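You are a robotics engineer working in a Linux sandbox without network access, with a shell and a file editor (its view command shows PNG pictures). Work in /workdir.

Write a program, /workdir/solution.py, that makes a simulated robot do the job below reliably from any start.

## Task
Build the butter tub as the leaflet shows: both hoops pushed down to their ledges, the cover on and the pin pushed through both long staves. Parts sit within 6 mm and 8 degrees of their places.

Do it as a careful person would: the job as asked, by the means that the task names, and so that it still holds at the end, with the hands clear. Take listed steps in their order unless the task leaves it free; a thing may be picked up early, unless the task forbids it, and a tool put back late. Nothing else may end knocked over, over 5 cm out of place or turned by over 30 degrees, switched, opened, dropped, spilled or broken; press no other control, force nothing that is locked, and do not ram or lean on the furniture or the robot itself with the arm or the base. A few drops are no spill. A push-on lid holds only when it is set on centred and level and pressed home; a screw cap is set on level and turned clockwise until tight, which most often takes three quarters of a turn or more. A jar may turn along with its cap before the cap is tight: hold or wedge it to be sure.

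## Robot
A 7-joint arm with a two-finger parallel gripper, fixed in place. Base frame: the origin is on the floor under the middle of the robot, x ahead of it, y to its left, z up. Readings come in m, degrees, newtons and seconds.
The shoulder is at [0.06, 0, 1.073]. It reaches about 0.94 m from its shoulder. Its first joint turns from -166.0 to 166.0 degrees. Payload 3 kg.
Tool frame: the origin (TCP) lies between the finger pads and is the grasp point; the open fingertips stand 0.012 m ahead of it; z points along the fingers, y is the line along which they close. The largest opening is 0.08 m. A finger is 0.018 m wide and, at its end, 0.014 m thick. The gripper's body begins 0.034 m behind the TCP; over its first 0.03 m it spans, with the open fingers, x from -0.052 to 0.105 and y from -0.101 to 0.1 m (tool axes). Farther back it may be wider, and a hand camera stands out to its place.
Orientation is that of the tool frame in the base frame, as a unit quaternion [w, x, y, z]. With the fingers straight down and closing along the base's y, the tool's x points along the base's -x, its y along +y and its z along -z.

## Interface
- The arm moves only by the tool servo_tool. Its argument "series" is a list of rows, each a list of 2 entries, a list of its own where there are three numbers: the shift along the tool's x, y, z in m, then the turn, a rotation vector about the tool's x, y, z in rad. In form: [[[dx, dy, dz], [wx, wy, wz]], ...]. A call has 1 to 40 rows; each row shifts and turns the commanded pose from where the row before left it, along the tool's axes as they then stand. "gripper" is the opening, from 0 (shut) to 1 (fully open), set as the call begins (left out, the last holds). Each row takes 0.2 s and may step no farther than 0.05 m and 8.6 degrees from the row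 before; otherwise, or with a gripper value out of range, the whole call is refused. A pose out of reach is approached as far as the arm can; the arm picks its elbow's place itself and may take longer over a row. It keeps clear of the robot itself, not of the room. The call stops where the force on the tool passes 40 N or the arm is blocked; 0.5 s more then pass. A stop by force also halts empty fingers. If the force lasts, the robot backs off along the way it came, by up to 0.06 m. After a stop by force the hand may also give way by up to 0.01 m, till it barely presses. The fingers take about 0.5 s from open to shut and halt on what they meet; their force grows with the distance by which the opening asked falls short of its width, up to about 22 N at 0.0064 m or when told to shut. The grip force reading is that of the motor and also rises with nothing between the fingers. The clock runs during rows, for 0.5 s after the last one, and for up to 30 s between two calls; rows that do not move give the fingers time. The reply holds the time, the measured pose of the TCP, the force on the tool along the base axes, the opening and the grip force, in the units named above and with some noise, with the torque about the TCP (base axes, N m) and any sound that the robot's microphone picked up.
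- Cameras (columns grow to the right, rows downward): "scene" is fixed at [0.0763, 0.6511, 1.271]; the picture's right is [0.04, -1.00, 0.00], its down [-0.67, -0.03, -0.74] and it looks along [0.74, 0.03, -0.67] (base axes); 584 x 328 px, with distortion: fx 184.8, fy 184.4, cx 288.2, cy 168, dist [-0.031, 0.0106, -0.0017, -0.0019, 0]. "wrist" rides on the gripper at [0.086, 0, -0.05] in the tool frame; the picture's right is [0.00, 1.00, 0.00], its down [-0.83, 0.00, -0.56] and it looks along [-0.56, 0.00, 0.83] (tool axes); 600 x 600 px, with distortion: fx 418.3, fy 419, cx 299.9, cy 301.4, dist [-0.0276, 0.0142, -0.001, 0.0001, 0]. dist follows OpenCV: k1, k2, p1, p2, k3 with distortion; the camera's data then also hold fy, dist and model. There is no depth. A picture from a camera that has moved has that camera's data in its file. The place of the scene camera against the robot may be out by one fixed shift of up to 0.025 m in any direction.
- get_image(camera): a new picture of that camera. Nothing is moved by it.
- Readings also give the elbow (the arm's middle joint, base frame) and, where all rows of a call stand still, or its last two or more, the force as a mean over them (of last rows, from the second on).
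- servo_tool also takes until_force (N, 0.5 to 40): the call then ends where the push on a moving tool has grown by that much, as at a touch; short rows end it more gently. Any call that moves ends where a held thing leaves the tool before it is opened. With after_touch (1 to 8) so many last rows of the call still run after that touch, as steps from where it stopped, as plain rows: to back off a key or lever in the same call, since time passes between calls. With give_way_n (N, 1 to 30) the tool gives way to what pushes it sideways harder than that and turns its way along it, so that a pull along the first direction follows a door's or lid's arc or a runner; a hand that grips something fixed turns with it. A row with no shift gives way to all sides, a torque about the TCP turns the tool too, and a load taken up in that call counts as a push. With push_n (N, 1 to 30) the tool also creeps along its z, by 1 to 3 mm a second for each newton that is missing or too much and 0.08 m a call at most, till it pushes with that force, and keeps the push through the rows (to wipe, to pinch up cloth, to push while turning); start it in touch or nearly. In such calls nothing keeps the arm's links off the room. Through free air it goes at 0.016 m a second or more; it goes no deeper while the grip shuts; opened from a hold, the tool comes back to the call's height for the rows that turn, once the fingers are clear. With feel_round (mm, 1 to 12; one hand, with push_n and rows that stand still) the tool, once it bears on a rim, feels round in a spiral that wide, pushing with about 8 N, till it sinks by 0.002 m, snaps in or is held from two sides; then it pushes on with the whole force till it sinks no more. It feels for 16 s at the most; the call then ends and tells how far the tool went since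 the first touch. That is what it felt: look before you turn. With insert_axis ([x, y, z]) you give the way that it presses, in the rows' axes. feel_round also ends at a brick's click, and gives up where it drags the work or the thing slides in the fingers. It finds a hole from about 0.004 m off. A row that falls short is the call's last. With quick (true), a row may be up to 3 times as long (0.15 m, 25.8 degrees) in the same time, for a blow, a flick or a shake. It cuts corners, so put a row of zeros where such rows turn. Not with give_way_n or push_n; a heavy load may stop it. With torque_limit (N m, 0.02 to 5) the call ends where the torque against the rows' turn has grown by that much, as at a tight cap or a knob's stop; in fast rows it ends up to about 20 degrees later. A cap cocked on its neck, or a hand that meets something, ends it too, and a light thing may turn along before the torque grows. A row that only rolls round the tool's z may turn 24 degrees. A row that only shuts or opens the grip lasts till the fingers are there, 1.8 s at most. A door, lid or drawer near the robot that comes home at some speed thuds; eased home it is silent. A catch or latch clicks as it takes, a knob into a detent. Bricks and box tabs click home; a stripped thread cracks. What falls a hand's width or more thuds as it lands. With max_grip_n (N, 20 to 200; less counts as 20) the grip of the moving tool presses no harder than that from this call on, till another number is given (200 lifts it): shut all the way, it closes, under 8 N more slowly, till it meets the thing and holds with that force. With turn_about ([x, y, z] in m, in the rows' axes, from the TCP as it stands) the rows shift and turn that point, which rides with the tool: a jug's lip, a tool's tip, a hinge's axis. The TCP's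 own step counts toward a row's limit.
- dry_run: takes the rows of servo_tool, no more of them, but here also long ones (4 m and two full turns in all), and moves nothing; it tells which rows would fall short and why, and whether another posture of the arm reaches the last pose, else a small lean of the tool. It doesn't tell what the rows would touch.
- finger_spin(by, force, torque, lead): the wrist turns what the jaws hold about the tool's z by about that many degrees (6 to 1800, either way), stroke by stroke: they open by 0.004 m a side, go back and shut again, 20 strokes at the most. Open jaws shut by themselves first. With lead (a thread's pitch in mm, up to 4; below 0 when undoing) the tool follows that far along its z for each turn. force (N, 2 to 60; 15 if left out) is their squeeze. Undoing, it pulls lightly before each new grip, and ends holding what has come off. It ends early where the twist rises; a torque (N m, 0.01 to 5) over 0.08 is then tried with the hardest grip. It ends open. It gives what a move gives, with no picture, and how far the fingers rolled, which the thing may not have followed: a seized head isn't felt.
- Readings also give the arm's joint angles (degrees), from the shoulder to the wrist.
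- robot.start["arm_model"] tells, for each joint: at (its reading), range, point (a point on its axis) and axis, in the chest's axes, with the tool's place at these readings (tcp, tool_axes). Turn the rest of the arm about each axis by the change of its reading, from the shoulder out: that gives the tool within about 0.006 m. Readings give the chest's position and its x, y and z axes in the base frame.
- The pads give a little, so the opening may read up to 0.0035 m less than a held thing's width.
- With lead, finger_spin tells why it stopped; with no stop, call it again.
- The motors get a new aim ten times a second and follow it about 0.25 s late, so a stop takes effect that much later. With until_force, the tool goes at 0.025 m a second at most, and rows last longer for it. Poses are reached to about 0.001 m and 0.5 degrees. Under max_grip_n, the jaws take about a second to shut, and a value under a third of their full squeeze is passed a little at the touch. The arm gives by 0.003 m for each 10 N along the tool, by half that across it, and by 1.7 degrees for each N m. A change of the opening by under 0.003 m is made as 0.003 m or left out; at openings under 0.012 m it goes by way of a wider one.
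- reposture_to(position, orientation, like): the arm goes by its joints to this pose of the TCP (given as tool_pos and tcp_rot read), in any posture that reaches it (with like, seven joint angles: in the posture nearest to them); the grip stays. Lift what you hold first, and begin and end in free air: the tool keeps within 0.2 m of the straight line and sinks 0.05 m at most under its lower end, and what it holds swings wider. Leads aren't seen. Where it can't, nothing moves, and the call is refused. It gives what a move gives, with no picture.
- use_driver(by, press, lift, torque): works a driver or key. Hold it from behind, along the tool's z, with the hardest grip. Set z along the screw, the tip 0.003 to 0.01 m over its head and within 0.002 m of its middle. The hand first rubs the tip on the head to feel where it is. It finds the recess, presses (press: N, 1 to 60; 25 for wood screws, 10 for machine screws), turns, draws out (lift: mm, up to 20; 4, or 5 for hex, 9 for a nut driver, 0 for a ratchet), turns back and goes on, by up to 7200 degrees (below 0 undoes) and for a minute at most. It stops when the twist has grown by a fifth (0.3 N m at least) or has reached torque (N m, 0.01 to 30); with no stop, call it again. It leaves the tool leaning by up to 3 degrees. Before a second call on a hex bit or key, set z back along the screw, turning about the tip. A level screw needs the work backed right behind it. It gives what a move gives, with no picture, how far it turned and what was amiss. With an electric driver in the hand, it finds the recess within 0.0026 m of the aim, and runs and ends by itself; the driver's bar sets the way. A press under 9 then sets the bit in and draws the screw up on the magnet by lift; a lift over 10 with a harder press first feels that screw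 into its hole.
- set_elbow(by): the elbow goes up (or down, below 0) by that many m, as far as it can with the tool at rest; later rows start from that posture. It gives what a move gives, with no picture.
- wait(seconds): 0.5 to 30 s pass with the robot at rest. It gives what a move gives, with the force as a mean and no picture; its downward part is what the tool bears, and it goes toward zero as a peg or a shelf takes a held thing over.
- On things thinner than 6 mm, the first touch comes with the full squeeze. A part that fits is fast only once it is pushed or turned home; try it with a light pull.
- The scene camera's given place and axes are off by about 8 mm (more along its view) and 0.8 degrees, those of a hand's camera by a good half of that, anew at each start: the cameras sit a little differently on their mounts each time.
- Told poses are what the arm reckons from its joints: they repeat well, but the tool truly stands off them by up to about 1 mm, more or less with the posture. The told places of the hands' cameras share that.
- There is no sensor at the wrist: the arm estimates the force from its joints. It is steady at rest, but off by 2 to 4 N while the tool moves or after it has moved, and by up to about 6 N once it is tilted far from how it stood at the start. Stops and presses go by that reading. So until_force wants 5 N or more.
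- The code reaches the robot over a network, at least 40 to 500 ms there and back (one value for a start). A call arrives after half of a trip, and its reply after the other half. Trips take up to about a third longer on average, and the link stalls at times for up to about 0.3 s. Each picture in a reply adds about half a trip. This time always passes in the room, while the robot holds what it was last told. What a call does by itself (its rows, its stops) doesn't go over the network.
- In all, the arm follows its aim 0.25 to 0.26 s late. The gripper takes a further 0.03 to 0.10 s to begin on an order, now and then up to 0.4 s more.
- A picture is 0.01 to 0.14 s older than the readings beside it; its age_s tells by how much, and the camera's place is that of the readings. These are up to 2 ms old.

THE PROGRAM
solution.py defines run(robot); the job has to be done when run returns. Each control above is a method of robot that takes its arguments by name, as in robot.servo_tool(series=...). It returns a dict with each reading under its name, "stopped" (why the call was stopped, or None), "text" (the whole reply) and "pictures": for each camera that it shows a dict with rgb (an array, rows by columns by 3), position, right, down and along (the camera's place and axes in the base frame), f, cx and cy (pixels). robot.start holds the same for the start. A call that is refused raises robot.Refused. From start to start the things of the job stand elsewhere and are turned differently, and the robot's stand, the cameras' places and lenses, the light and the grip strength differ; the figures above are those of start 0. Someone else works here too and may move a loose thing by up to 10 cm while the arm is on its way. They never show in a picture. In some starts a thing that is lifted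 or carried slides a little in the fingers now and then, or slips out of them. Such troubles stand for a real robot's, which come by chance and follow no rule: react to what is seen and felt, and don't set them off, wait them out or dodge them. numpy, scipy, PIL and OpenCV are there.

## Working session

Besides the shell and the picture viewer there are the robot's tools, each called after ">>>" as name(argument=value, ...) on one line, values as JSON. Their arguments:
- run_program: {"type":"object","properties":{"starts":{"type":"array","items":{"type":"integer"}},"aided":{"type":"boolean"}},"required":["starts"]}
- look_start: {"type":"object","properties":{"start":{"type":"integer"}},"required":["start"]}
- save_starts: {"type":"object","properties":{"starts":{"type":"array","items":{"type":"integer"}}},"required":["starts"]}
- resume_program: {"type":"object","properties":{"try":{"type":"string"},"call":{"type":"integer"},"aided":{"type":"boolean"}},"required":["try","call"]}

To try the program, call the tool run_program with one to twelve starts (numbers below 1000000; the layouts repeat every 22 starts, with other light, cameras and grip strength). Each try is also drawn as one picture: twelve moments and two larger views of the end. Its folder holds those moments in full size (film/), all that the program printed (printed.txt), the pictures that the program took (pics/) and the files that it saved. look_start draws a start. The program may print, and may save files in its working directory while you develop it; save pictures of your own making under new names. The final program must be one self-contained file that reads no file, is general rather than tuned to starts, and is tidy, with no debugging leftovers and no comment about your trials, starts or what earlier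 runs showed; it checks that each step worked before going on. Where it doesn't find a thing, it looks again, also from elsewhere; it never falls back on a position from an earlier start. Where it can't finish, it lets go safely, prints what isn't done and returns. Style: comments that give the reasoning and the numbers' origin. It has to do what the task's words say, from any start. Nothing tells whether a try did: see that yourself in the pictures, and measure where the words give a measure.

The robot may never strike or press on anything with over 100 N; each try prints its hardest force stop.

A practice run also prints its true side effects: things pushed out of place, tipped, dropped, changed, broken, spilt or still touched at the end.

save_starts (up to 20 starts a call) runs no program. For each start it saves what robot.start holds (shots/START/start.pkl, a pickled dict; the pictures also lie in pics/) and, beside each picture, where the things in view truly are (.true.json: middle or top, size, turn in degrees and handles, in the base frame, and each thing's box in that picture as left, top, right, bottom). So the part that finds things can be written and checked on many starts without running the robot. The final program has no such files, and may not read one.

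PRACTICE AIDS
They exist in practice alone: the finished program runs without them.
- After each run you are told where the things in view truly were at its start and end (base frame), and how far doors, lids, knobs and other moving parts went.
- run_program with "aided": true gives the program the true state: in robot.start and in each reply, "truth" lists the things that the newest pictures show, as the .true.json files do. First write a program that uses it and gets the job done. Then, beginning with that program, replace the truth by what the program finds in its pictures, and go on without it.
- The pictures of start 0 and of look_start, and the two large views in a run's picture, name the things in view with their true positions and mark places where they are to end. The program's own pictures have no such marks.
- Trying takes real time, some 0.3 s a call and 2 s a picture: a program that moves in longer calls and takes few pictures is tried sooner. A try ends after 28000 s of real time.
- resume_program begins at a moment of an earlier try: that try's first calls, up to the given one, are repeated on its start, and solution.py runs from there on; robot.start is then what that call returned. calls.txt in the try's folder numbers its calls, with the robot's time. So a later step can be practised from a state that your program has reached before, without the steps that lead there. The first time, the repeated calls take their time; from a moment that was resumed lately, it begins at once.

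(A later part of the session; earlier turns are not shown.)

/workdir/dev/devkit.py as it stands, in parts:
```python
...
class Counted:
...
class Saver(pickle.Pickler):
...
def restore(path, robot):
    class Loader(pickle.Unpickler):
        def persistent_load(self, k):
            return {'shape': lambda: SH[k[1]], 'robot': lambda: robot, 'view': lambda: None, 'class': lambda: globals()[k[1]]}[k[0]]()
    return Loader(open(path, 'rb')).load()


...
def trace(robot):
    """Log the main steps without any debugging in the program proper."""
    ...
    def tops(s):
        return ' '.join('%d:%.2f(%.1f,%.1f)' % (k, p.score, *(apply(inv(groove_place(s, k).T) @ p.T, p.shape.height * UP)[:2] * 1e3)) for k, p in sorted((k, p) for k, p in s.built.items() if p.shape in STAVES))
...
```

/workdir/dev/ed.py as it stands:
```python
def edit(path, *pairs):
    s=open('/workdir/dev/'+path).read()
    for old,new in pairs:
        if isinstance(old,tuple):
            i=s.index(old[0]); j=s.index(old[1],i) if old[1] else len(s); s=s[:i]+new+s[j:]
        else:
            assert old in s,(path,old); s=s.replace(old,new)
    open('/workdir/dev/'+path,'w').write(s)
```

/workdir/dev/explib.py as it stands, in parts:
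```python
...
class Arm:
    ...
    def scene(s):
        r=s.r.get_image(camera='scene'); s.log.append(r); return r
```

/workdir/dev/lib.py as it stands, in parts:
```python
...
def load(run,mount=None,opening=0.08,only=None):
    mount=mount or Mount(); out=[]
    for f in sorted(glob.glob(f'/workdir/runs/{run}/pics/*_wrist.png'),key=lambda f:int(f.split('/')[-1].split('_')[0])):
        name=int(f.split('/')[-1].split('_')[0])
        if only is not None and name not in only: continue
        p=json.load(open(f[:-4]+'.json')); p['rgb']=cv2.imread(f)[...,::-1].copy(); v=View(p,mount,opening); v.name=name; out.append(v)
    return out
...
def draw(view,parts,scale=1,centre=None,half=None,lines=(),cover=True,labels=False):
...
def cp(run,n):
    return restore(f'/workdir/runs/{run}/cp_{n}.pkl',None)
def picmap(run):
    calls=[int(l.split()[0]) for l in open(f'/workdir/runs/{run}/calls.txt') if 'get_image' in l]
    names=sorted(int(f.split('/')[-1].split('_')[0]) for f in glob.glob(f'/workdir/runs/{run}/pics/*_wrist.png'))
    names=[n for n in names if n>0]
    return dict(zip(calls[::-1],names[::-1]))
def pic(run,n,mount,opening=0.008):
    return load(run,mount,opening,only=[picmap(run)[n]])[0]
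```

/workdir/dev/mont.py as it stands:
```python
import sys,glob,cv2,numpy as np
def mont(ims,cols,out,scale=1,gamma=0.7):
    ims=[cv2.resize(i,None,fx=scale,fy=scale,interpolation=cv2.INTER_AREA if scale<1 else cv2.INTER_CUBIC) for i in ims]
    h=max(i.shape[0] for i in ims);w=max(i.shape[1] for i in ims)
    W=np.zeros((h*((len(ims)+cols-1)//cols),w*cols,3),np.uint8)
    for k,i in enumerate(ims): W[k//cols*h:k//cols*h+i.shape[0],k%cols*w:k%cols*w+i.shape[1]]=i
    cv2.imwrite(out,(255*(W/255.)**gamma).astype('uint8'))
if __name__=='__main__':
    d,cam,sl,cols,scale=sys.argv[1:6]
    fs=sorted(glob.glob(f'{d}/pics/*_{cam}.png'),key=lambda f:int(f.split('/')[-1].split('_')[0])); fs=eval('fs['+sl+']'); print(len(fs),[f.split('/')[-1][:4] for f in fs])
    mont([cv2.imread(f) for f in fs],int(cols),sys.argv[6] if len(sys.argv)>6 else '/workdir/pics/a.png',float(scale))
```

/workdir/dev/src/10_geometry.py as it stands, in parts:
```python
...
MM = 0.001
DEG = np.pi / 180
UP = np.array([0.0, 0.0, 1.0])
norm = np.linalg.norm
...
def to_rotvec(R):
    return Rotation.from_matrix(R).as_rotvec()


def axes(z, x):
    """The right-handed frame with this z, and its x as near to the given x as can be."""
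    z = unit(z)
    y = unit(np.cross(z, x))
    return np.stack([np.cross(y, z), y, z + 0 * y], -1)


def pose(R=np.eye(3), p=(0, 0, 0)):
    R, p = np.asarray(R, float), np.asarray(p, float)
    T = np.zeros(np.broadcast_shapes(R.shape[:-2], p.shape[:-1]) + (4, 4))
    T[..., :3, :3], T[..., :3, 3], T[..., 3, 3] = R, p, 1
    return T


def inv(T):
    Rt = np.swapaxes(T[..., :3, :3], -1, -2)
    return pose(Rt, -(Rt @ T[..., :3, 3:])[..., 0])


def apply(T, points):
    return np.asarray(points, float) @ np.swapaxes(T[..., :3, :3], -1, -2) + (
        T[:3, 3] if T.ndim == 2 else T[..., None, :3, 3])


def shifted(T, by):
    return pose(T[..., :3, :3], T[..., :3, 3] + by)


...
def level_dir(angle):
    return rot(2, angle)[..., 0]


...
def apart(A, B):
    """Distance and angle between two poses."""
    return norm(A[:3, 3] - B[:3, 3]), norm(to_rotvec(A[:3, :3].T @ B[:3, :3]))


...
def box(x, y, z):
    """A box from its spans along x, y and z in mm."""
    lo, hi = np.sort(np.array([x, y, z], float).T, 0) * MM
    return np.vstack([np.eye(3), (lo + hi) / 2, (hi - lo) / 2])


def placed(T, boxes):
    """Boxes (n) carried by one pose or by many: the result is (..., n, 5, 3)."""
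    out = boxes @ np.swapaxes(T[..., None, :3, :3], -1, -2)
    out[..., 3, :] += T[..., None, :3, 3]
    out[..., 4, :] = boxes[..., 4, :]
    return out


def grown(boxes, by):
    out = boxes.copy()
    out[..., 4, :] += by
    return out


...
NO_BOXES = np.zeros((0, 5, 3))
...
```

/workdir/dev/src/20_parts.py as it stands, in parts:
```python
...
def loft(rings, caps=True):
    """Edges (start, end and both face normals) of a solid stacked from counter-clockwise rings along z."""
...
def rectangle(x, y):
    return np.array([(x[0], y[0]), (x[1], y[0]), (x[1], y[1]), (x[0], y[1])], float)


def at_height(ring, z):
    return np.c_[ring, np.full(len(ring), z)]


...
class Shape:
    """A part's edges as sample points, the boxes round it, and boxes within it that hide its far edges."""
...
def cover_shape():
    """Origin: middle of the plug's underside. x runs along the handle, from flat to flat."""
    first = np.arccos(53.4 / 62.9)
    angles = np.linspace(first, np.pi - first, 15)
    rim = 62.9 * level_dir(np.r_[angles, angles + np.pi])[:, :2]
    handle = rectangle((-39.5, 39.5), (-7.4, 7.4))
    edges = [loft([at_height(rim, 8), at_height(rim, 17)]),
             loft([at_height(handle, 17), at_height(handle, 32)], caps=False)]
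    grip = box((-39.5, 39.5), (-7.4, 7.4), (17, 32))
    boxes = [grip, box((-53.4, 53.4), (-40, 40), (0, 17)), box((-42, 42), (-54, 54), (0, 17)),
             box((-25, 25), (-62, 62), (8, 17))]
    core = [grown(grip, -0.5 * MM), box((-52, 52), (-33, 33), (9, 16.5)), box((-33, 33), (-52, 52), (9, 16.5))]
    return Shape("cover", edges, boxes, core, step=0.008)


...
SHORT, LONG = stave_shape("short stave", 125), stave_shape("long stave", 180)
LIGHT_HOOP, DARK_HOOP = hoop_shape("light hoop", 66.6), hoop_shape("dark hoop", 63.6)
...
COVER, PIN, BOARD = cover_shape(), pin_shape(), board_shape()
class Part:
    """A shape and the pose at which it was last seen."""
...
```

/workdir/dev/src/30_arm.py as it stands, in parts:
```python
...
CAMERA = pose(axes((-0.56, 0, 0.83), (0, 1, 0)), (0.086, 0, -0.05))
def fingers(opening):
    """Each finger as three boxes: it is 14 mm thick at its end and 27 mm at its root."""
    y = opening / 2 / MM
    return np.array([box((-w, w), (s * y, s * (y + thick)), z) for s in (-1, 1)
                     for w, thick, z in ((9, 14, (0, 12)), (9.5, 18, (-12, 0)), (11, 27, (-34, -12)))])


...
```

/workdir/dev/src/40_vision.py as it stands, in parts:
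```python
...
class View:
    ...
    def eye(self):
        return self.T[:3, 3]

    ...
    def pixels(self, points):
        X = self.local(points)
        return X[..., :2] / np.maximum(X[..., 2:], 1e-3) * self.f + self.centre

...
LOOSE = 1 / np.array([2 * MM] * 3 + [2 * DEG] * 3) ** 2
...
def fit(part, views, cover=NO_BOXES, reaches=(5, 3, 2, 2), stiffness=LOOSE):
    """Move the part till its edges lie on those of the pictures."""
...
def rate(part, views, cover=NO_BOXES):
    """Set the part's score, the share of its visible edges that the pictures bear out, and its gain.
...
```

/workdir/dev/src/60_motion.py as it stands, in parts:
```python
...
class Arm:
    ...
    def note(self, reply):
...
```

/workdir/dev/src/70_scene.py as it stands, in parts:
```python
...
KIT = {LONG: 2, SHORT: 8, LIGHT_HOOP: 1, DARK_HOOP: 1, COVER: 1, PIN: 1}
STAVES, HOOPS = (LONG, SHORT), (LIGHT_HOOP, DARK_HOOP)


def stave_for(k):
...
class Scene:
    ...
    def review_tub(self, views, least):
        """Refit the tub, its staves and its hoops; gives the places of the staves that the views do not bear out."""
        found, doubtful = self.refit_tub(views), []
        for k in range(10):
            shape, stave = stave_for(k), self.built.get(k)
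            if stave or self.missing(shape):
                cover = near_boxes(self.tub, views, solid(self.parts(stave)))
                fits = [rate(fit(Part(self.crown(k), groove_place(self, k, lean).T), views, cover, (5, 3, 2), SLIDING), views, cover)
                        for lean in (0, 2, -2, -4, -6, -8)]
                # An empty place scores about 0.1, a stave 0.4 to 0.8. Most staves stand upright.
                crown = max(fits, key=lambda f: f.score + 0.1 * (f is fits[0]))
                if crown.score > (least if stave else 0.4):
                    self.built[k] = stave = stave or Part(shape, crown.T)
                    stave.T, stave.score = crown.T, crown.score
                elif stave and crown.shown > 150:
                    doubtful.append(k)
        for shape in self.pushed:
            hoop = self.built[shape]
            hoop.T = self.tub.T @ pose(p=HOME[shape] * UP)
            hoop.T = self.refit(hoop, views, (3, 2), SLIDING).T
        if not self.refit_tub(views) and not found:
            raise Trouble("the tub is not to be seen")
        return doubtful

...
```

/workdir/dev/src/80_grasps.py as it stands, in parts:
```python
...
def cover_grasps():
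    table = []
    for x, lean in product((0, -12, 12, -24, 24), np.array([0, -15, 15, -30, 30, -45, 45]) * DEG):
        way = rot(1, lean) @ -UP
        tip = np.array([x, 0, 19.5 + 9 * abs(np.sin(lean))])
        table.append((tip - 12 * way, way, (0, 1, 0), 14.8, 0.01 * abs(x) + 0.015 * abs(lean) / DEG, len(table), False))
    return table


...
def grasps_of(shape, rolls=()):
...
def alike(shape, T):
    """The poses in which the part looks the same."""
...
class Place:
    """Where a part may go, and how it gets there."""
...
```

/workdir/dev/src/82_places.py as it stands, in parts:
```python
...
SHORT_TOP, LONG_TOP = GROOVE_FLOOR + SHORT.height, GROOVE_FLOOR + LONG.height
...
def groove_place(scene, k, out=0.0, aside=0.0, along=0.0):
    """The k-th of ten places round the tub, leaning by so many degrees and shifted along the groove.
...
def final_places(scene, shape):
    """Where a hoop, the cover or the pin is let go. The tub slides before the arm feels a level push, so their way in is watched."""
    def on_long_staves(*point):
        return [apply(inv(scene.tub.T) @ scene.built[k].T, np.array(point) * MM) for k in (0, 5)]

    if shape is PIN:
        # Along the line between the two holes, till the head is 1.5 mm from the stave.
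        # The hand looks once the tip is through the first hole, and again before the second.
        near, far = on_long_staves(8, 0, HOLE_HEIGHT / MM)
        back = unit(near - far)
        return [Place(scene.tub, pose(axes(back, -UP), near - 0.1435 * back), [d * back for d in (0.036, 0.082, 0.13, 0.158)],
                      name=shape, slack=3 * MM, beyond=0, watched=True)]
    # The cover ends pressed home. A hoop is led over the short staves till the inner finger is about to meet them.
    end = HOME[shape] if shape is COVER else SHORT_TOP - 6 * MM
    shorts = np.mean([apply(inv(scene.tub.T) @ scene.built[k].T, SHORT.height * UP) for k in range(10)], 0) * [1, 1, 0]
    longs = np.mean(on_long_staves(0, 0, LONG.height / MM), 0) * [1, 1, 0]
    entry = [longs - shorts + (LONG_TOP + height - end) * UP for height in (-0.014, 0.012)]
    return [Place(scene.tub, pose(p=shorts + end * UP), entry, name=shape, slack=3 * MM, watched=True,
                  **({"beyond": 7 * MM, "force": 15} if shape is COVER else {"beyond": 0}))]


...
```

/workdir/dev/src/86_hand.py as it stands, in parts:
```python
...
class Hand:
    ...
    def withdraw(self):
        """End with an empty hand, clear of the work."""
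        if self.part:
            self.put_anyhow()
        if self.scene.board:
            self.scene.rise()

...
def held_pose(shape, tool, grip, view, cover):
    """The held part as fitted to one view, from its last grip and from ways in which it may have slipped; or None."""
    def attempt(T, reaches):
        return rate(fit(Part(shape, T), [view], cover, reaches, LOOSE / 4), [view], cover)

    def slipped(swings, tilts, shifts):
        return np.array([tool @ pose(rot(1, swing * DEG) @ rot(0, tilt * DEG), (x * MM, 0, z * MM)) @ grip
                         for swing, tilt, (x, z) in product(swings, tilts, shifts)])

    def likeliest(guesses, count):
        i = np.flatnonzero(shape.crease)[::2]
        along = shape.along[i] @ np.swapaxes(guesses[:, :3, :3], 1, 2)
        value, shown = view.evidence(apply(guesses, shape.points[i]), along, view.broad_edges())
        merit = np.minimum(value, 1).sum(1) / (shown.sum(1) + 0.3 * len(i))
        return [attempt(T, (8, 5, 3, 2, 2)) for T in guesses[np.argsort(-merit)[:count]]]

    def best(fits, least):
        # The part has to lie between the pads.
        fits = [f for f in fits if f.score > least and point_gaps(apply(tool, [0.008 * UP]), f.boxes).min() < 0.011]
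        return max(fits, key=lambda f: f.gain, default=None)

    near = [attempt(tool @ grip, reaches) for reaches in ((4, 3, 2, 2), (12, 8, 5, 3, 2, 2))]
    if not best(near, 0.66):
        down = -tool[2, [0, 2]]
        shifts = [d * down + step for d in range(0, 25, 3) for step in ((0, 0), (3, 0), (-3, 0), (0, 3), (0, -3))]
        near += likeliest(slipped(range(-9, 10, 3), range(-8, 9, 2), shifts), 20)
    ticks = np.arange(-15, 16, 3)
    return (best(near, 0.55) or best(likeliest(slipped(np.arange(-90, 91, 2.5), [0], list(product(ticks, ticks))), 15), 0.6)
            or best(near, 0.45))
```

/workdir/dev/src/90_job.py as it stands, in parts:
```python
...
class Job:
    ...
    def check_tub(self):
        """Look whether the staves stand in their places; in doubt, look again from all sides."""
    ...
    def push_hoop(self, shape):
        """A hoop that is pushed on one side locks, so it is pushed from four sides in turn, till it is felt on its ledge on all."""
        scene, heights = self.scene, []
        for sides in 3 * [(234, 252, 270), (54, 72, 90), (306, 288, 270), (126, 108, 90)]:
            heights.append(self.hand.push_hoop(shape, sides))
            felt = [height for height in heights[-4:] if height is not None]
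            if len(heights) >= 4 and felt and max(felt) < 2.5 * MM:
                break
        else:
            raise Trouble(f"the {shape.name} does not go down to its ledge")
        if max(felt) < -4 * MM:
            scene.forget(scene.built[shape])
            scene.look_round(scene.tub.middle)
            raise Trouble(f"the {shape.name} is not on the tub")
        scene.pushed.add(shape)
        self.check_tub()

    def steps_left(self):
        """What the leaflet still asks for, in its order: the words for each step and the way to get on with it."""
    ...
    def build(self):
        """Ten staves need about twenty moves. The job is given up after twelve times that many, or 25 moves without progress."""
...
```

```bash
cd /workdir/dev; cat > t4.py <<'E'
from lib import *
run='024_start0'
job=cp(run,889); sc=job.scene; m=job.arm.mount
cov=[p for p in sc.loose if p.shape is COVER][0]
print(sorted(picmap(run).keys())[-60:])
v=pic(run,907,m,None)
tool=v.told@inv(CAMERA)
g=grasps_of(COVER)
best=None
for T in alike(COVER,cov.T):
    for k in range(len(g)):
        d=apart(shifted(T@g.T[k],0.06*UP),tool)
        if best is None or d[0]+0.1*d[1]<best[0]: best=(d[0]+0.1*d[1],k)
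print(best)
p=Part(COVER,tool@inv(g.T[best[1]]))
cover=placed(tool,grown(fingers(0.0166),-0.5*MM))
ims=[draw(v,[],1.5),draw(v,[p],1.5)]
for r in ((4,3,2,2),(12,8,5,3,2,2)):
    f=rate(fit(Part(COVER,p.T),[v],cover,r,LOOSE/4),[v],cover); print(f.score,f.shown,(inv(p.T)@f.T)[:3,3]*1e3,to_rotvec((inv(p.T)@f.T)[:3,:3])/DEG)
mont(ims,2,'/workdir/pics/a.png',1,1)
E
python t4.py
```

```text
[737, 740, 767, 770, 773, 776, 779, 783, 790, 795, 798, 801, 806, 809, 812, 842, 845, 848, 851, 854, 858, 867, 870, 875, 882, 886, 893, 896, 900, 907, 914, 917, 920, 923, 926, 929, 932, 935, 940, 947, 954, 961, 964, 967, 970, 973, 976, 979, 982, 986, 992, 995, 998, 1002, 1005, 1008, 1011, 1014, 1017, 1020]
(np.float64(0.003986080001325274), 0)
0.4018802625242153 2492.0182179224535 [-0.5438  0.2506 -0.2762] [0.1017 0.3326 0.4113]
0.41818518758551215 2513.005731624122 [-0.8169  0.1703 -0.2947] [0.1732 0.1405 0.1053]
```

View /workdir/pics/a.png

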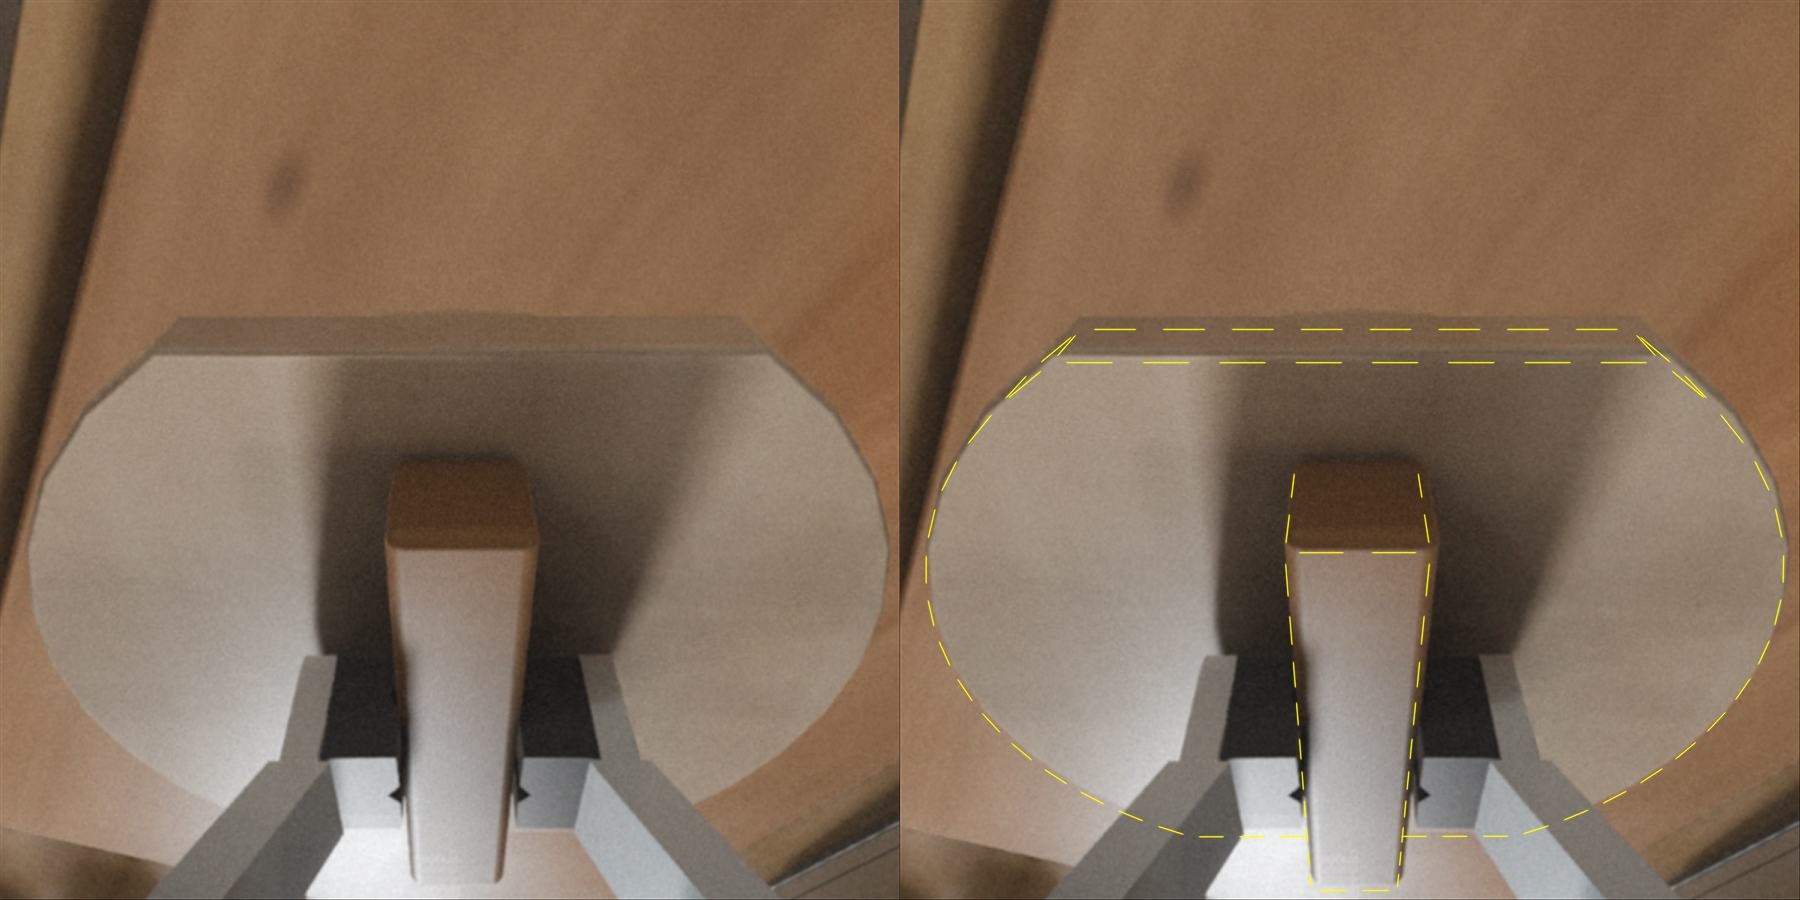

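```bash
cd /workdir/dev; cat > t4.py <<'E'
from lib import *
run='024_start0'
job=cp(run,932); sc=job.scene; m=job.arm.mount
cov=[p for p in sc.loose if p.shape is COVER][0]
vs=[pic(run,n,m,0.02) for n in (914,917,920,923,926,929,932,935,940)]
fit(cov,vs); print(rate(cov,vs).score)
ims=[]
for v in (vs[-1],vs[-2],vs[0],vs[3]):
    d=norm(v.eye-cov.middle); h=int(0.075*418/d)
    ims.append(draw(v,[],440/h,cov.middle,h))
mont([cv2.resize(i,(880,880)) for i in ims],2,'/workdir/pics/a.png',1,1)
E
python t4.py
```

```text
0.713265754390399
```

View /workdir/pics/a.png

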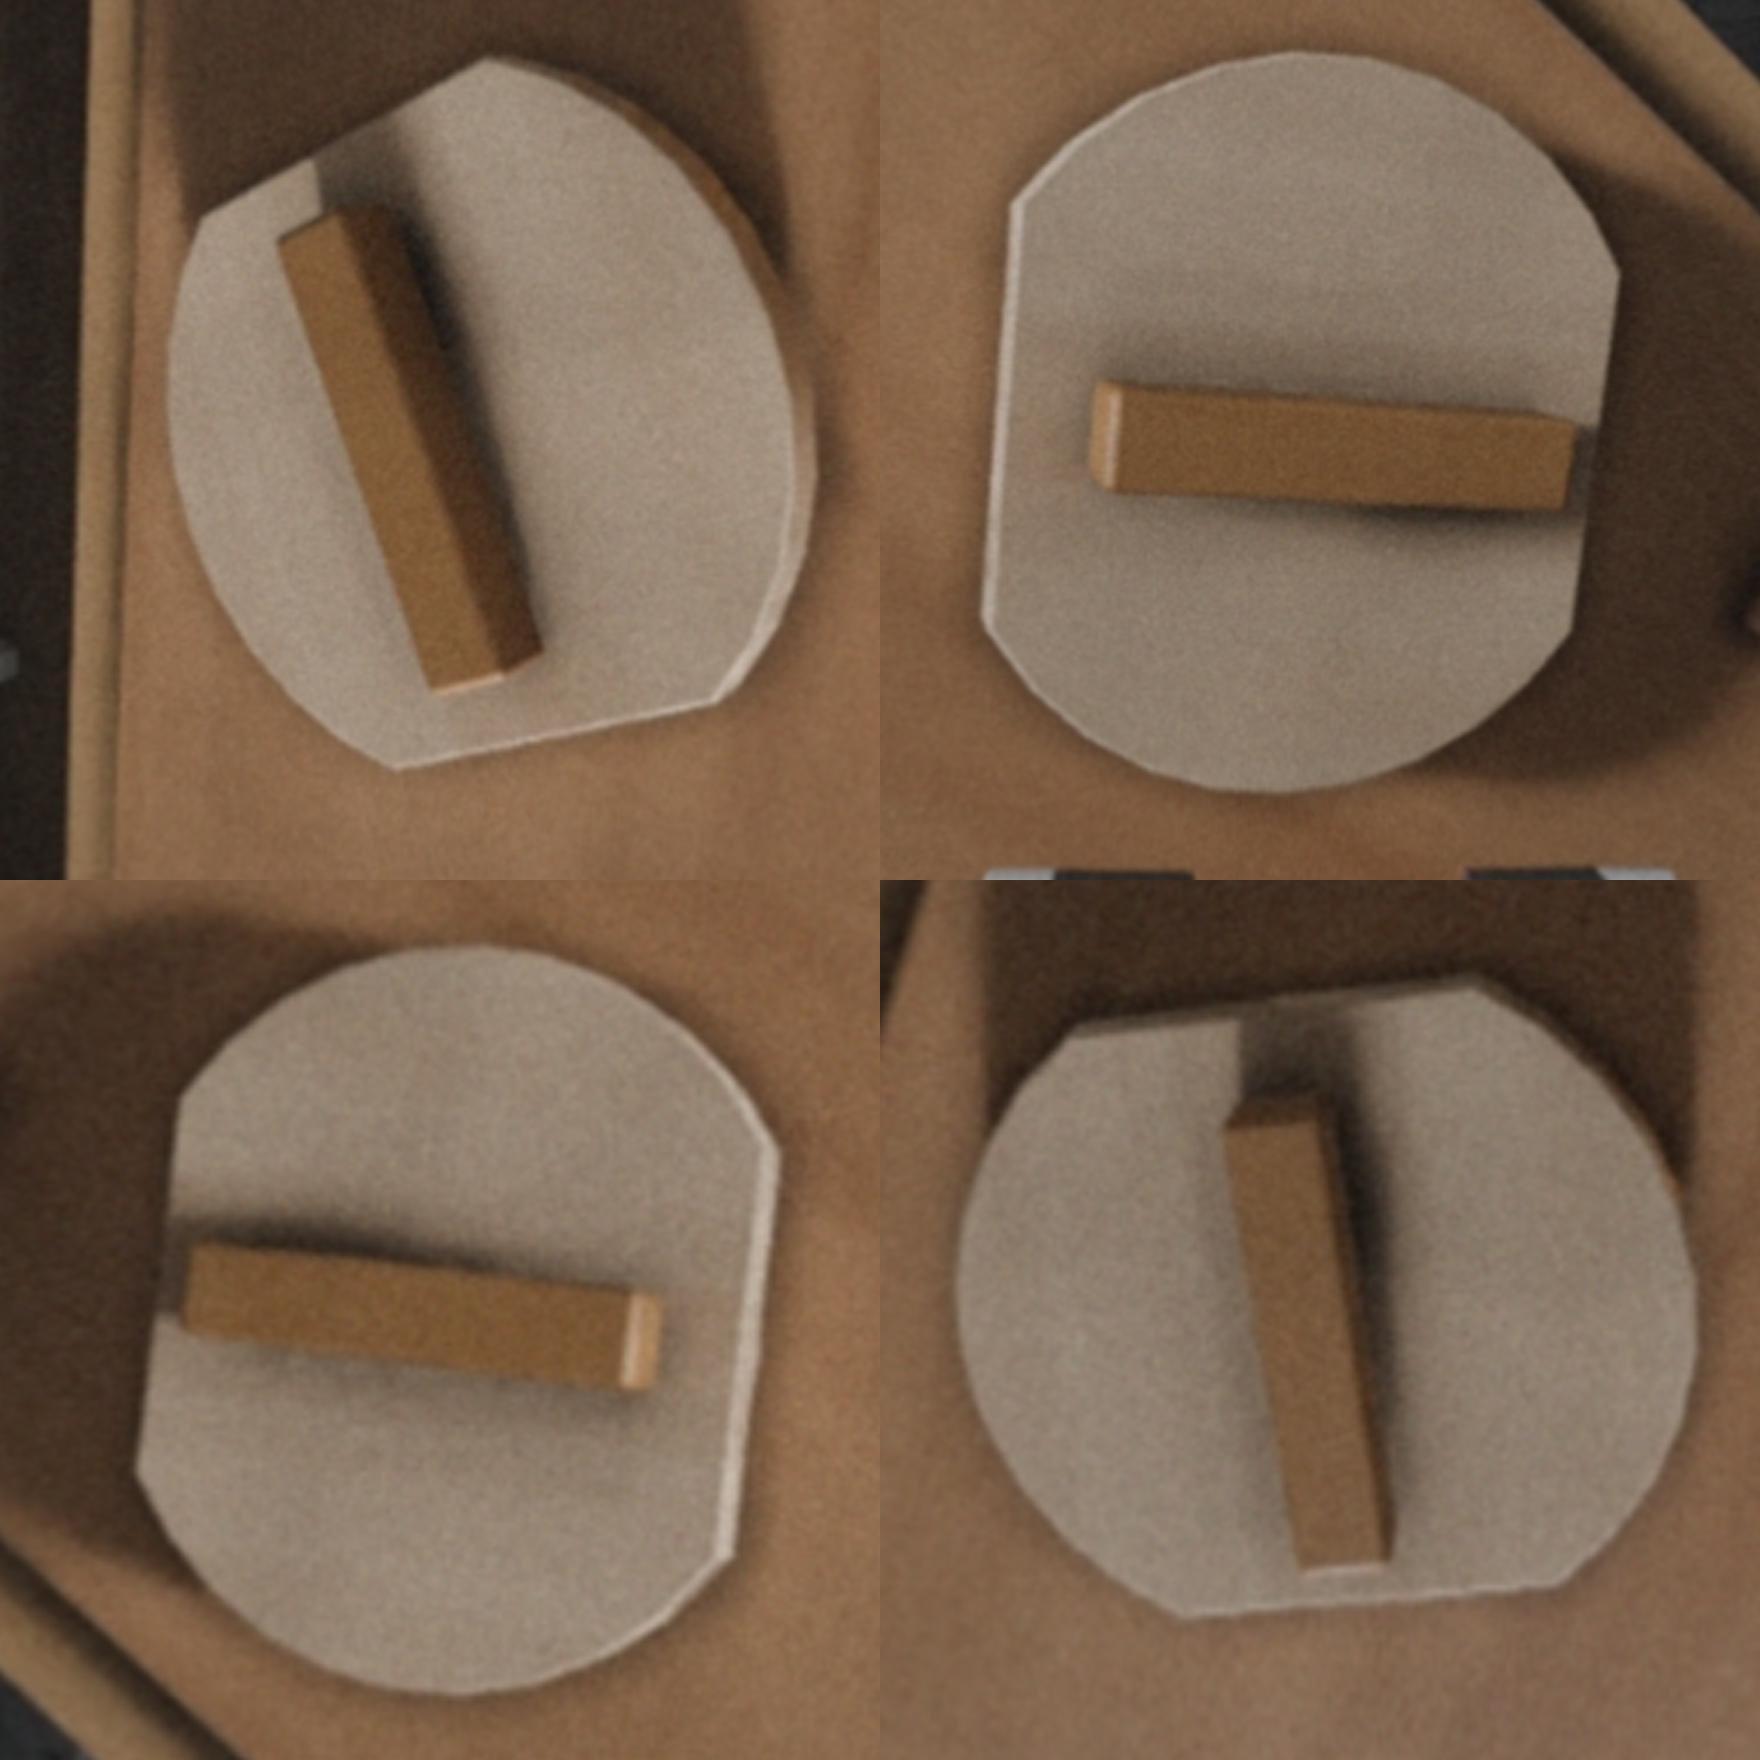

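```bash
cd /workdir/dev; cat > t4.py <<'E'
from lib import *
from scipy.optimize import minimize
run='024_start0'
job=cp(run,932); sc=job.scene; m=job.arm.mount
cov=[p for p in sc.loose if p.shape is COVER][0]
vs=[pic(run,n,m,0.02) for n in (914,917,920,923,926,929,932,935,940,947)]
fit(cov,vs)
hv=[pic(run,n,m,None) for n in (907,954)]
g=grasps_of(COVER)
def shape(n,F,R,z0,z1,hx,hy,hz,mode):
    first=np.arccos(F/R)
    if mode==0: ang=np.linspace(first,np.pi-first,n+1)
    else:
        a=(np.arange(n)+0.5*(mode-1))*2*np.pi/n; a=a[(a>first+0.03)&(a<np.pi-first-0.03)]; ang=np.r_[first,a,np.pi-first]
    rim=R*level_dir(np.r_[ang,ang+np.pi])[:,:2]
    handle=rectangle((-hx,hx),(-hy,hy))
    edges=[loft([at_height(rim,z0),at_height(rim,z1)]),loft([at_height(handle,z1),at_height(handle,hz)],caps=False)]
    return Shape('cover',edges,COVER.boxes,COVER.core,step=0.006)
sets=[(cov.T,vs,NO_BOXES)]
for v in hv:
    tool=v.told@inv(CAMERA); sets.append((tool@inv(g.T[0]),[v],placed(tool,grown(fingers(0.0166),-0.5*MM))))
def score(s,verbose=False):
    out=[]
    for T,V,c in sets:
        out.append(rate(fit(Part(s,T),V,c,(8,5,3,2,2),LOOSE/4),V,c).score)
    if verbose: print(np.round(out,2))
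    return 0.5*out[0]+0.5*np.mean(out[1:])
for n,mode in [(6,0),(7,0),(8,0),(9,0),(10,0),(12,0),(14,0),(24,1),(24,2),(28,1),(32,1),(32,2),(20,1),(36,1)]:
    print(n,mode,end=' '); score(shape(n,53.4,63.2,8,17,39.7,7.5,32,mode),True)
E
python t4.py
```

```text
6 0 [0.63 0.34 0.44]
7 0 [0.66 0.4  0.42]
8 0 [0.68 0.36 0.44]
9 0 [0.68 0.38 0.49]
10 0 [0.69 0.39 0.52]
12 0 [0.68 0.38 0.46]
14 0 [0.67 0.38 0.48]
24 1 [0.68 0.36 0.47]
24 2 [0.67 0.36 0.43]
28 1 [0.68 0.37 0.45]
32 1 [0.68 0.4  0.49]
32 2 [0.68 0.37 0.51]
20 1 [0.66 0.33 0.43]
36 1 [0.68 0.38 0.49]
```

```bash
cd /workdir/dev; cat >> t4.py <<'E'
E
python - <<'E'
import re
s=open('/workdir/dev/t4.py').read()
s=s[:s.index('for n,mode in')]
s+='''
import matplotlib
'''*0
s+='''
# rim radius profile, by back-projecting the outline on the top plane
S=shape(10,53.4,63.2,8,17,39.7,7.5,32,0)
ims=[]
for T,V,c in sets[1:]:
    f=fit(Part(S,T),V,c,(8,5,3,2,2),LOOSE/4); v=V[0]
    x,y=np.meshgrid(np.arange(-70,70,0.16),np.arange(-70,70,0.16))
    P=apply(f.T,np.c_[x.ravel(),y.ravel(),0*x.ravel()+17]*MM).reshape(x.shape+(3,))
    im=cv2.remap(v.rgb[...,::-1].copy(),v.pixels(P).astype(np.float32),None,cv2.INTER_CUBIC)
    im=np.clip((im.astype(float)-60)*2,0,255).astype(np.uint8)
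    for a in range(0,360,10):
        p=[tuple(((r*level_dir(a*DEG)[:2]+70)/0.16).astype(int).tolist()) for r in (65,68)]
        cv2.line(im,*p,(0,255,255),1)
    ims.append(im)
mont(ims,2,'/workdir/pics/a.png',1,1)
'''
open('/workdir/dev/t5.py','w').write(s)
E
python t5.py
```

```text
(no output)
```

View /workdir/pics/a.png

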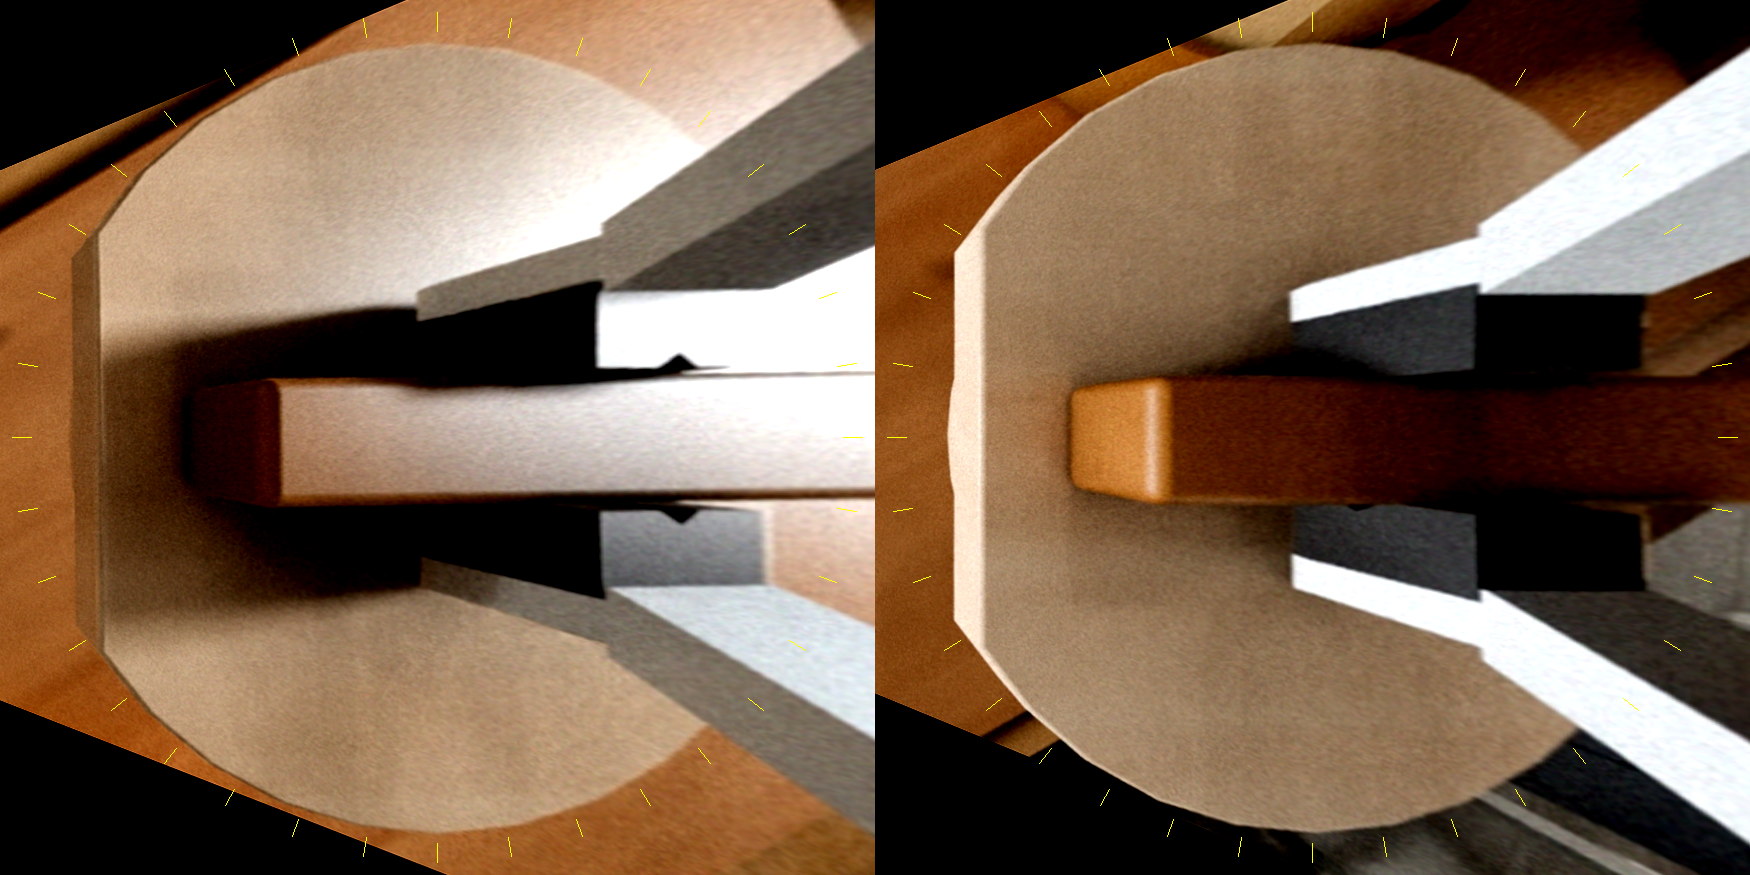

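```bash
cd /workdir/dev; python - <<'E'
s=open('/workdir/dev/t4.py').read()
s=s[:s.index('for n,mode in')]
s+='''
hv2=[pic(run,n,m,None) for n in (882,886)]
j2=cp(run,870); c2=[p for p in j2.scene.loose if p.shape is COVER][0]
for v in hv2:
    tool=v.told@inv(CAMERA); cv=placed(tool,grown(fingers(0.0166),-0.5*MM))
    fs=[held_pose(COVER,tool,inv(T),v,cv) for T in g.T if abs(T[0,2]-0.5)<0.01 and abs(T[0,3]+0.018)<0.002]
    f=max(filter(None,fs),key=lambda f:f.score); sets.append((f.T,[v],cv))
for n,mode in ((32,1),(10,0)):
    x=np.array([53.4,63.2,8,17,39.7,7.5,32]); best=score(shape(n,*x,mode))
    for step in (0.8,0.4,0.4,0.2,0.2):
        for k in (0,1,2,4,5,6):
            for d in (step,-step):
                y=x.copy(); y[k]+=d; s=score(shape(n,*y,mode))
                if s>best: best,x=s,y; break
    print(n,x,best); score(shape(n,*x,mode),True)
'''
open('/workdir/dev/t5.py','w').write(s)
E
python t5.py; python - <<'E'
import json,glob
for f in glob.glob('/workdir/shots/0/pics/*.true.json')+glob.glob('/workdir/shots/0/*.true.json'):
    d=json.load(open(f)); d=d if isinstance(d,list) else d.get('things',d)
    for x in d:
        if 'cover' in x['name'] or 'pin' in x['name']: print(x)
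E
```

```text
32 [53.6 63.   8.6 17.  39.9  7.9 31.6] 0.6616582773022269
[0.69 0.54 0.5  0.78 0.72]
10 [53.4 63.   8.6 17.  39.9  7.9 31.4] 0.658671136327647
[0.67 0.56 0.57 0.79 0.67]
{'name': 'tub cover', 'centre': [0.897, 0.043, 0.746], 'size': [0.107, 0.126, 0.032], 'yaw': -67.0, 'tilt': 0, 'foot_top_z': [0.73, 0.762], 'box': [285, 462, 372, 518]}
{'name': 'locking pin', 'centre': [0.575, 0.455, 0.733], 'size': [0.173, 0.019, 0.019], 'yaw': -128.0, 'tilt': 6, 'foot_top_z': [0.715, 0.752]}
{'name': 'tub cover', 'centre': [0.897, 0.043, 0.746], 'size': [0.107, 0.126, 0.032], 'yaw': -67.0, 'tilt': 0, 'foot_top_z': [0.73, 0.762], 'box': [400, 133, 427, 148]}
{'name': 'locking pin', 'centre': [0.575, 0.455, 0.733], 'size': [0.173, 0.019, 0.019], 'yaw': -128.0, 'tilt': 6, 'foot_top_z': [0.715, 0.752], 'box': [324, 176, 367, 197]}
```

```bash
cd /workdir/dev; cat > e1.py <<'E'
from ed import edit
edit('src/20_parts.py',
('''    first = np.arccos(53.4 / 62.9)
    angles = np.linspace(first, np.pi - first, 15)
    rim = 62.9 * level_dir(np.r_[angles, angles + np.pi])[:, :2]
    handle = rectangle((-39.5, 39.5), (-7.4, 7.4))
    edges = [loft([at_height(rim, 8), at_height(rim, 17)]),
             loft([at_height(handle, 17), at_height(handle, 32)], caps=False)]
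    grip = box((-39.5, 39.5), (-7.4, 7.4), (17, 32))
    boxes = [grip, box((-53.4, 53.4), (-40, 40), (0, 17)), box((-42, 42), (-54, 54), (0, 17)),
''','''    first = np.arccos(53.5 / 63)
    angles = np.linspace(first, np.pi - first, 11)
    rim = 63 * level_dir(np.r_[angles, angles + np.pi])[:, :2]
    handle = rectangle((-39.9, 39.9), (-7.9, 7.9))
    edges = [loft([at_height(rim, 8.4), at_height(rim, 17)]),
             loft([at_height(handle, 17), at_height(handle, 31.6)], caps=False)]
    grip = box((-40, 40), (-8, 8), (17, 32))
    boxes = [grip, box((-53.5, 53.5), (-40, 40), (0, 17)), box((-42, 42), (-54, 54), (0, 17)),
'''),
('core = [grown(grip, -0.5 * MM),','core = [grown(grip, -MM),'))
edit('src/80_grasps.py',('(0, 1, 0), 14.8,','(0, 1, 0), 16,'))
edit('src/70_scene.py',
('''                        for lean in (0, 2, -2, -4, -6, -8)]
''','''                        for lean in ([HOOPED_LEAN] if self.pushed else (0, 2, -2, -4, -6, -8))]
'''),
('''STAVES, HOOPS = (LONG, SHORT), (LIGHT_HOOP, DARK_HOOP)
''','''STAVES, HOOPS = (LONG, SHORT), (LIGHT_HOOP, DARK_HOOP)
HOOPED_LEAN = -0.7      # degrees; a hoop draws the staves in till their joints are shut
'''))
edit('src/90_job.py',
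('''        scene.pushed.add(shape)
''','''        scene.pushed.add(shape)
        for k in range(10):
            scene.built[k].T = groove_place(scene, k, HOOPED_LEAN).T
'''))
edit('src/86_hand.py',
('''            or best(near, 0.45))''','''            or best(near, 0.45) or best([f for f in near if apart(f.T, tool @ grip)[0] < 2 * MM], 0.3))'''))
edit('src/82_places.py',
('''    longs = np.mean(on_long_staves(0, 0, LONG.height / MM), 0) * [1, 1, 0]
    entry = [longs - shorts + (LONG_TOP + height - end) * UP for height in (-0.014, 0.012)]
    return [Place(scene.tub, pose(p=shorts + end * UP), entry,''','''    tops = on_long_staves(0, 0, LONG.height / MM)
    entry = [np.mean(tops, 0) * [1, 1, 0] - shorts + (LONG_TOP + height - end) * UP for height in (-0.014, 0.012)]
    return [Place(scene.tub, pose(axes(UP, tops[0] - tops[1]), shorts + end * UP), entry,'''))
E
python e1.py; cat > ex/res.py <<'E'
def run(robot):
    robot = Counted(robot, CALL); trace(robot)
    job = restore('/workdir/runs/RUN/cp_CALL.pkl', robot); scene = job.scene
    scene.views = []; job.arm.aim = np.eye(4); job.arm.note(robot.start)
    if scene.pushed and CALL == 848:
        for k in range(10): scene.built[k].T = groove_place(scene, k, HOOPED_LEAN).T
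        job.check_tub()
    n = [0]; rec = Job.recover
    def limited(j):
        n[0] += 1; rec(j)
        if n[0] > int(os.environ.get('STEPS', 9)): raise StopAsyncIteration
    Job.recover = limited
    try: job.build()
    except StopAsyncIteration: pass
    job.hand.withdraw()
    print([w for w, _ in job.steps_left()])
    print([(x['name'], x['centre'], x['tilt']) for x in robot.last.get('truth', []) if 'stave' not in x['name']])
E
python build.py ex/res.py 024_start0 848; head -3 /workdir/runs/024_start0/calls.txt; ls /workdir/runs | tail -5
```

```text
1 0.9 s servo_tool
2 1.2 s get_image
3 3.2 s servo_tool
020_start0
021_start0
022_start0
023_start0
024_start0
```

>>> resume_program(try="024_start0", call=848, aided=true)

```text
start 0: the program ran to its end; ended at 2086 s after 475 calls; force stops 0; side effects: none; picture: runs/025_start0/film.png
truly, at the start (base frame, m): long stave middle [0.381, 0.594, 0.734], turned 12.0 degrees; short stave middle [0.177, 0.463, 0.731], turned -53.0 degrees; short stave middle [0.421, 0.486, 0.754], turned -147.0 degrees; short stave middle [0.349, 0.367, 0.753], turned -148.0 degrees; short stave middle [0.483, 0.135, 0.746], turned 120.0 degrees; long stave middle [0.245, 0.66, 0.727], turned -30.0 degrees; short stave middle [0.477, 0.227, 0.736], turned 48.0 degrees; short stave middle [0.402, 0.523, 0.792], turned -112.0 degrees; short stave middle [0.457, 0.205, 0.753], turned 139.0 degrees; short stave middle [0.5, 0.316, 0.792], turned -115.0 degrees; light hoop middle [0.735, 0.149, 0.738], turned -45.0 degrees; dark hoop middle [0.756, -0.138, 0.738], turned -125.0 degrees; tub cover middle [0.897, 0.043, 0.746], turned -67.0 degrees; locking pin middle [0.575, 0.455, 0.733], turned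 -128.0 degrees; stave board middle [0.559, 0.219, 0.736], turned -45.0 degrees; tub bottom middle [0.594, 0.255, 0.744], turned -45.0 degrees
truly, at the end (base frame, m): long stave middle [0.55, 0.297, 0.825], turned 135.0 degrees; short stave middle [0.539, 0.226, 0.797], turned -153.0 degrees; short stave middle [0.584, 0.315, 0.798], turned 99.0 degrees; long stave middle [0.637, 0.21, 0.825], turned -45.0 degrees; short stave middle [0.621, 0.309, 0.797], turned 63.0 degrees; short stave middle [0.533, 0.263, 0.797], turned 171.0 degrees; light hoop middle [0.594, 0.254, 0.797], turned 179.0 degrees; dark hoop middle [0.594, 0.255, 0.84], turned 84.0 degrees; tub cover middle [0.594, 0.253, 0.869], turned 135.0 degrees; locking pin middle [0.348, 0.392, 0.738], turned 120.0 degrees
he force on the tool changed b
   feel short 1.5 F [ 0.7 -1.  -2.7] None
[1069 t1779 c14] SEARCH 7 missing {} strays 1
   tub True s0.48 [ 0.1 -0.1 -0. ] [-0.  0.  0.]
   tub True s0.49 [ 0.  0. -0.] [ 0.  0. -0.]
  TUB doubt [3, 4] 0:0.61(-1.6,-0.2) 1:0.41(-1.8,-1.4) 2:0.47(-3.3,-0.5) 3:0.30(-1.6,1.0) 4:0.45(-2.7,2.0) 5:0.57(-2.2,0.6) 6:0.44(-1.6,0.3) 7:0.31(-1.0,-0.8) 8:0.42(-2.0,0.2) 9:0.38(-2.4,0.9)
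   update cover True s0.47 3 [ 0.1 -0.   0.1] [-0.   0.  -0.3]
checkpoint 1078  t=1792 cpu=15
   tub True s0.49 [ 0.1 -0.1 -0. ] [ 0.   0.  -0.1]
   tub True s0.51 [-0.  0. -0.] [0. 0. 0.]
  TUB doubt [] 0:0.57(-1.7,0.0) 1:0.32(0.1,1.1) 2:0.47(-3.3,-0.5) 3:0.30(-1.6,1.0) 4:0.23(-0.5,-1.2) 5:0.63(-2.3,0.4) 6:0.29(-1.0,1.8) 7:0.62(0.3,-0.1) 8:0.21(-1.0,-0.6) 9:0.25(-0.8,-1.7)
   update pin True s0.39 6 [ 9.8 -3.3  0.5] [-0.2  0.1  1.7]
   update cover True s0.51 5 [ 0.1 -0.   0.1] [ 0.1 -0.3  0.2]
Trouble: the pin cannot be taken.
checkpoint 1140  t=1865 cpu=17
   tub True s0.50 [-0.   0.1 -0. ] [-0.   0.   0.1]
   tub True s0.50 [-0.  0. -0.] [0. 0. 0.]
  TUB doubt [] 0:0.58(-1.6,-0.1) 1:0.31(-0.0,1.1) 2:0.47(-3.3,-0.5) 3:0.30(-1.6,1.0) 4:0.23(-0.5,-1.2) 5:0.63(-2.4,0.5) 6:0.27(-1.1,1.4) 7:0.47(0.3,-0.0) 8:0.25(-0.8,-0.6) 9:0.26(-0.8,-1.4)
   update pin True s0.39 6 [ 0.3  0.  -0.1] [-0.1  0.   0.8]
   update cover True s0.52 5 [ 0.1  0.  -0.1] [0.  0.2 0. ]
Trouble: the pin cannot be taken.
checkpoint 1201  t=1939 cpu=20
   tub True s0.51 [-0.1  0.1 -0. ] [ 0.   0.  -0.1]
   tub True s0.51 [-0.  0. -0.] [-0.  0.  0.]
  TUB doubt [] 0:0.58(-1.6,-0.1) 1:0.29(-0.0,1.1) 2:0.47(-3.3,-0.5) 3:0.30(-1.6,1.0) 4:0.22(-0.2,-0.4) 5:0.64(-2.5,0.4) 6:0.26(-1.1,1.8) 7:0.40(0.3,0.0) 8:0.33(-0.9,-1.0) 9:0.26(-0.8,-1.4)
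   update pin True s0.40 6 [-0.3 -0.3 -0.4] [-0.  -0.   1.4]
   update cover True s0.53 5 [-0. -0.  0.] [-0.  -0.1  0. ]
Trouble: the pin cannot be taken.
checkpoint 1262  t=2011 cpu=22
   tub True s0.48 [ 0.1 -0.  -0. ] [ 0.   0.  -0.1]
   tub True s0.48 [-0.  0. -0.] [0. 0. 0.]
  TUB doubt [] 0:0.51(-1.7,-0.1) 1:0.30(-0.1,1.2) 2:0.47(-3.3,-0.5) 3:0.30(-1.6,1.0) 4:0.22(-0.2,-0.4) 5:0.62(-2.3,0.4) 6:0.23(-1.1,1.4) 7:0.37(0.2,-0.6) 8:0.31(-0.6,-1.1) 9:0.23(-1.1,-1.2)
   update pin True s0.40 6 [ 0.3  0.4 -0.5] [ 0.1 -0.1  0.8]
   update cover True s0.50 5 [-0.1  0.1 -0.1] [-0.1 -0.1 -0.1]
Trouble: the pin cannot be taken.
checkpoint 1323  t=2085 cpu=25
['putting the pin on']
[('dark hoop', [0.594, 0.255, 0.84], 1), ('locking pin', [0.348, 0.392, 0.738], 174)]
```

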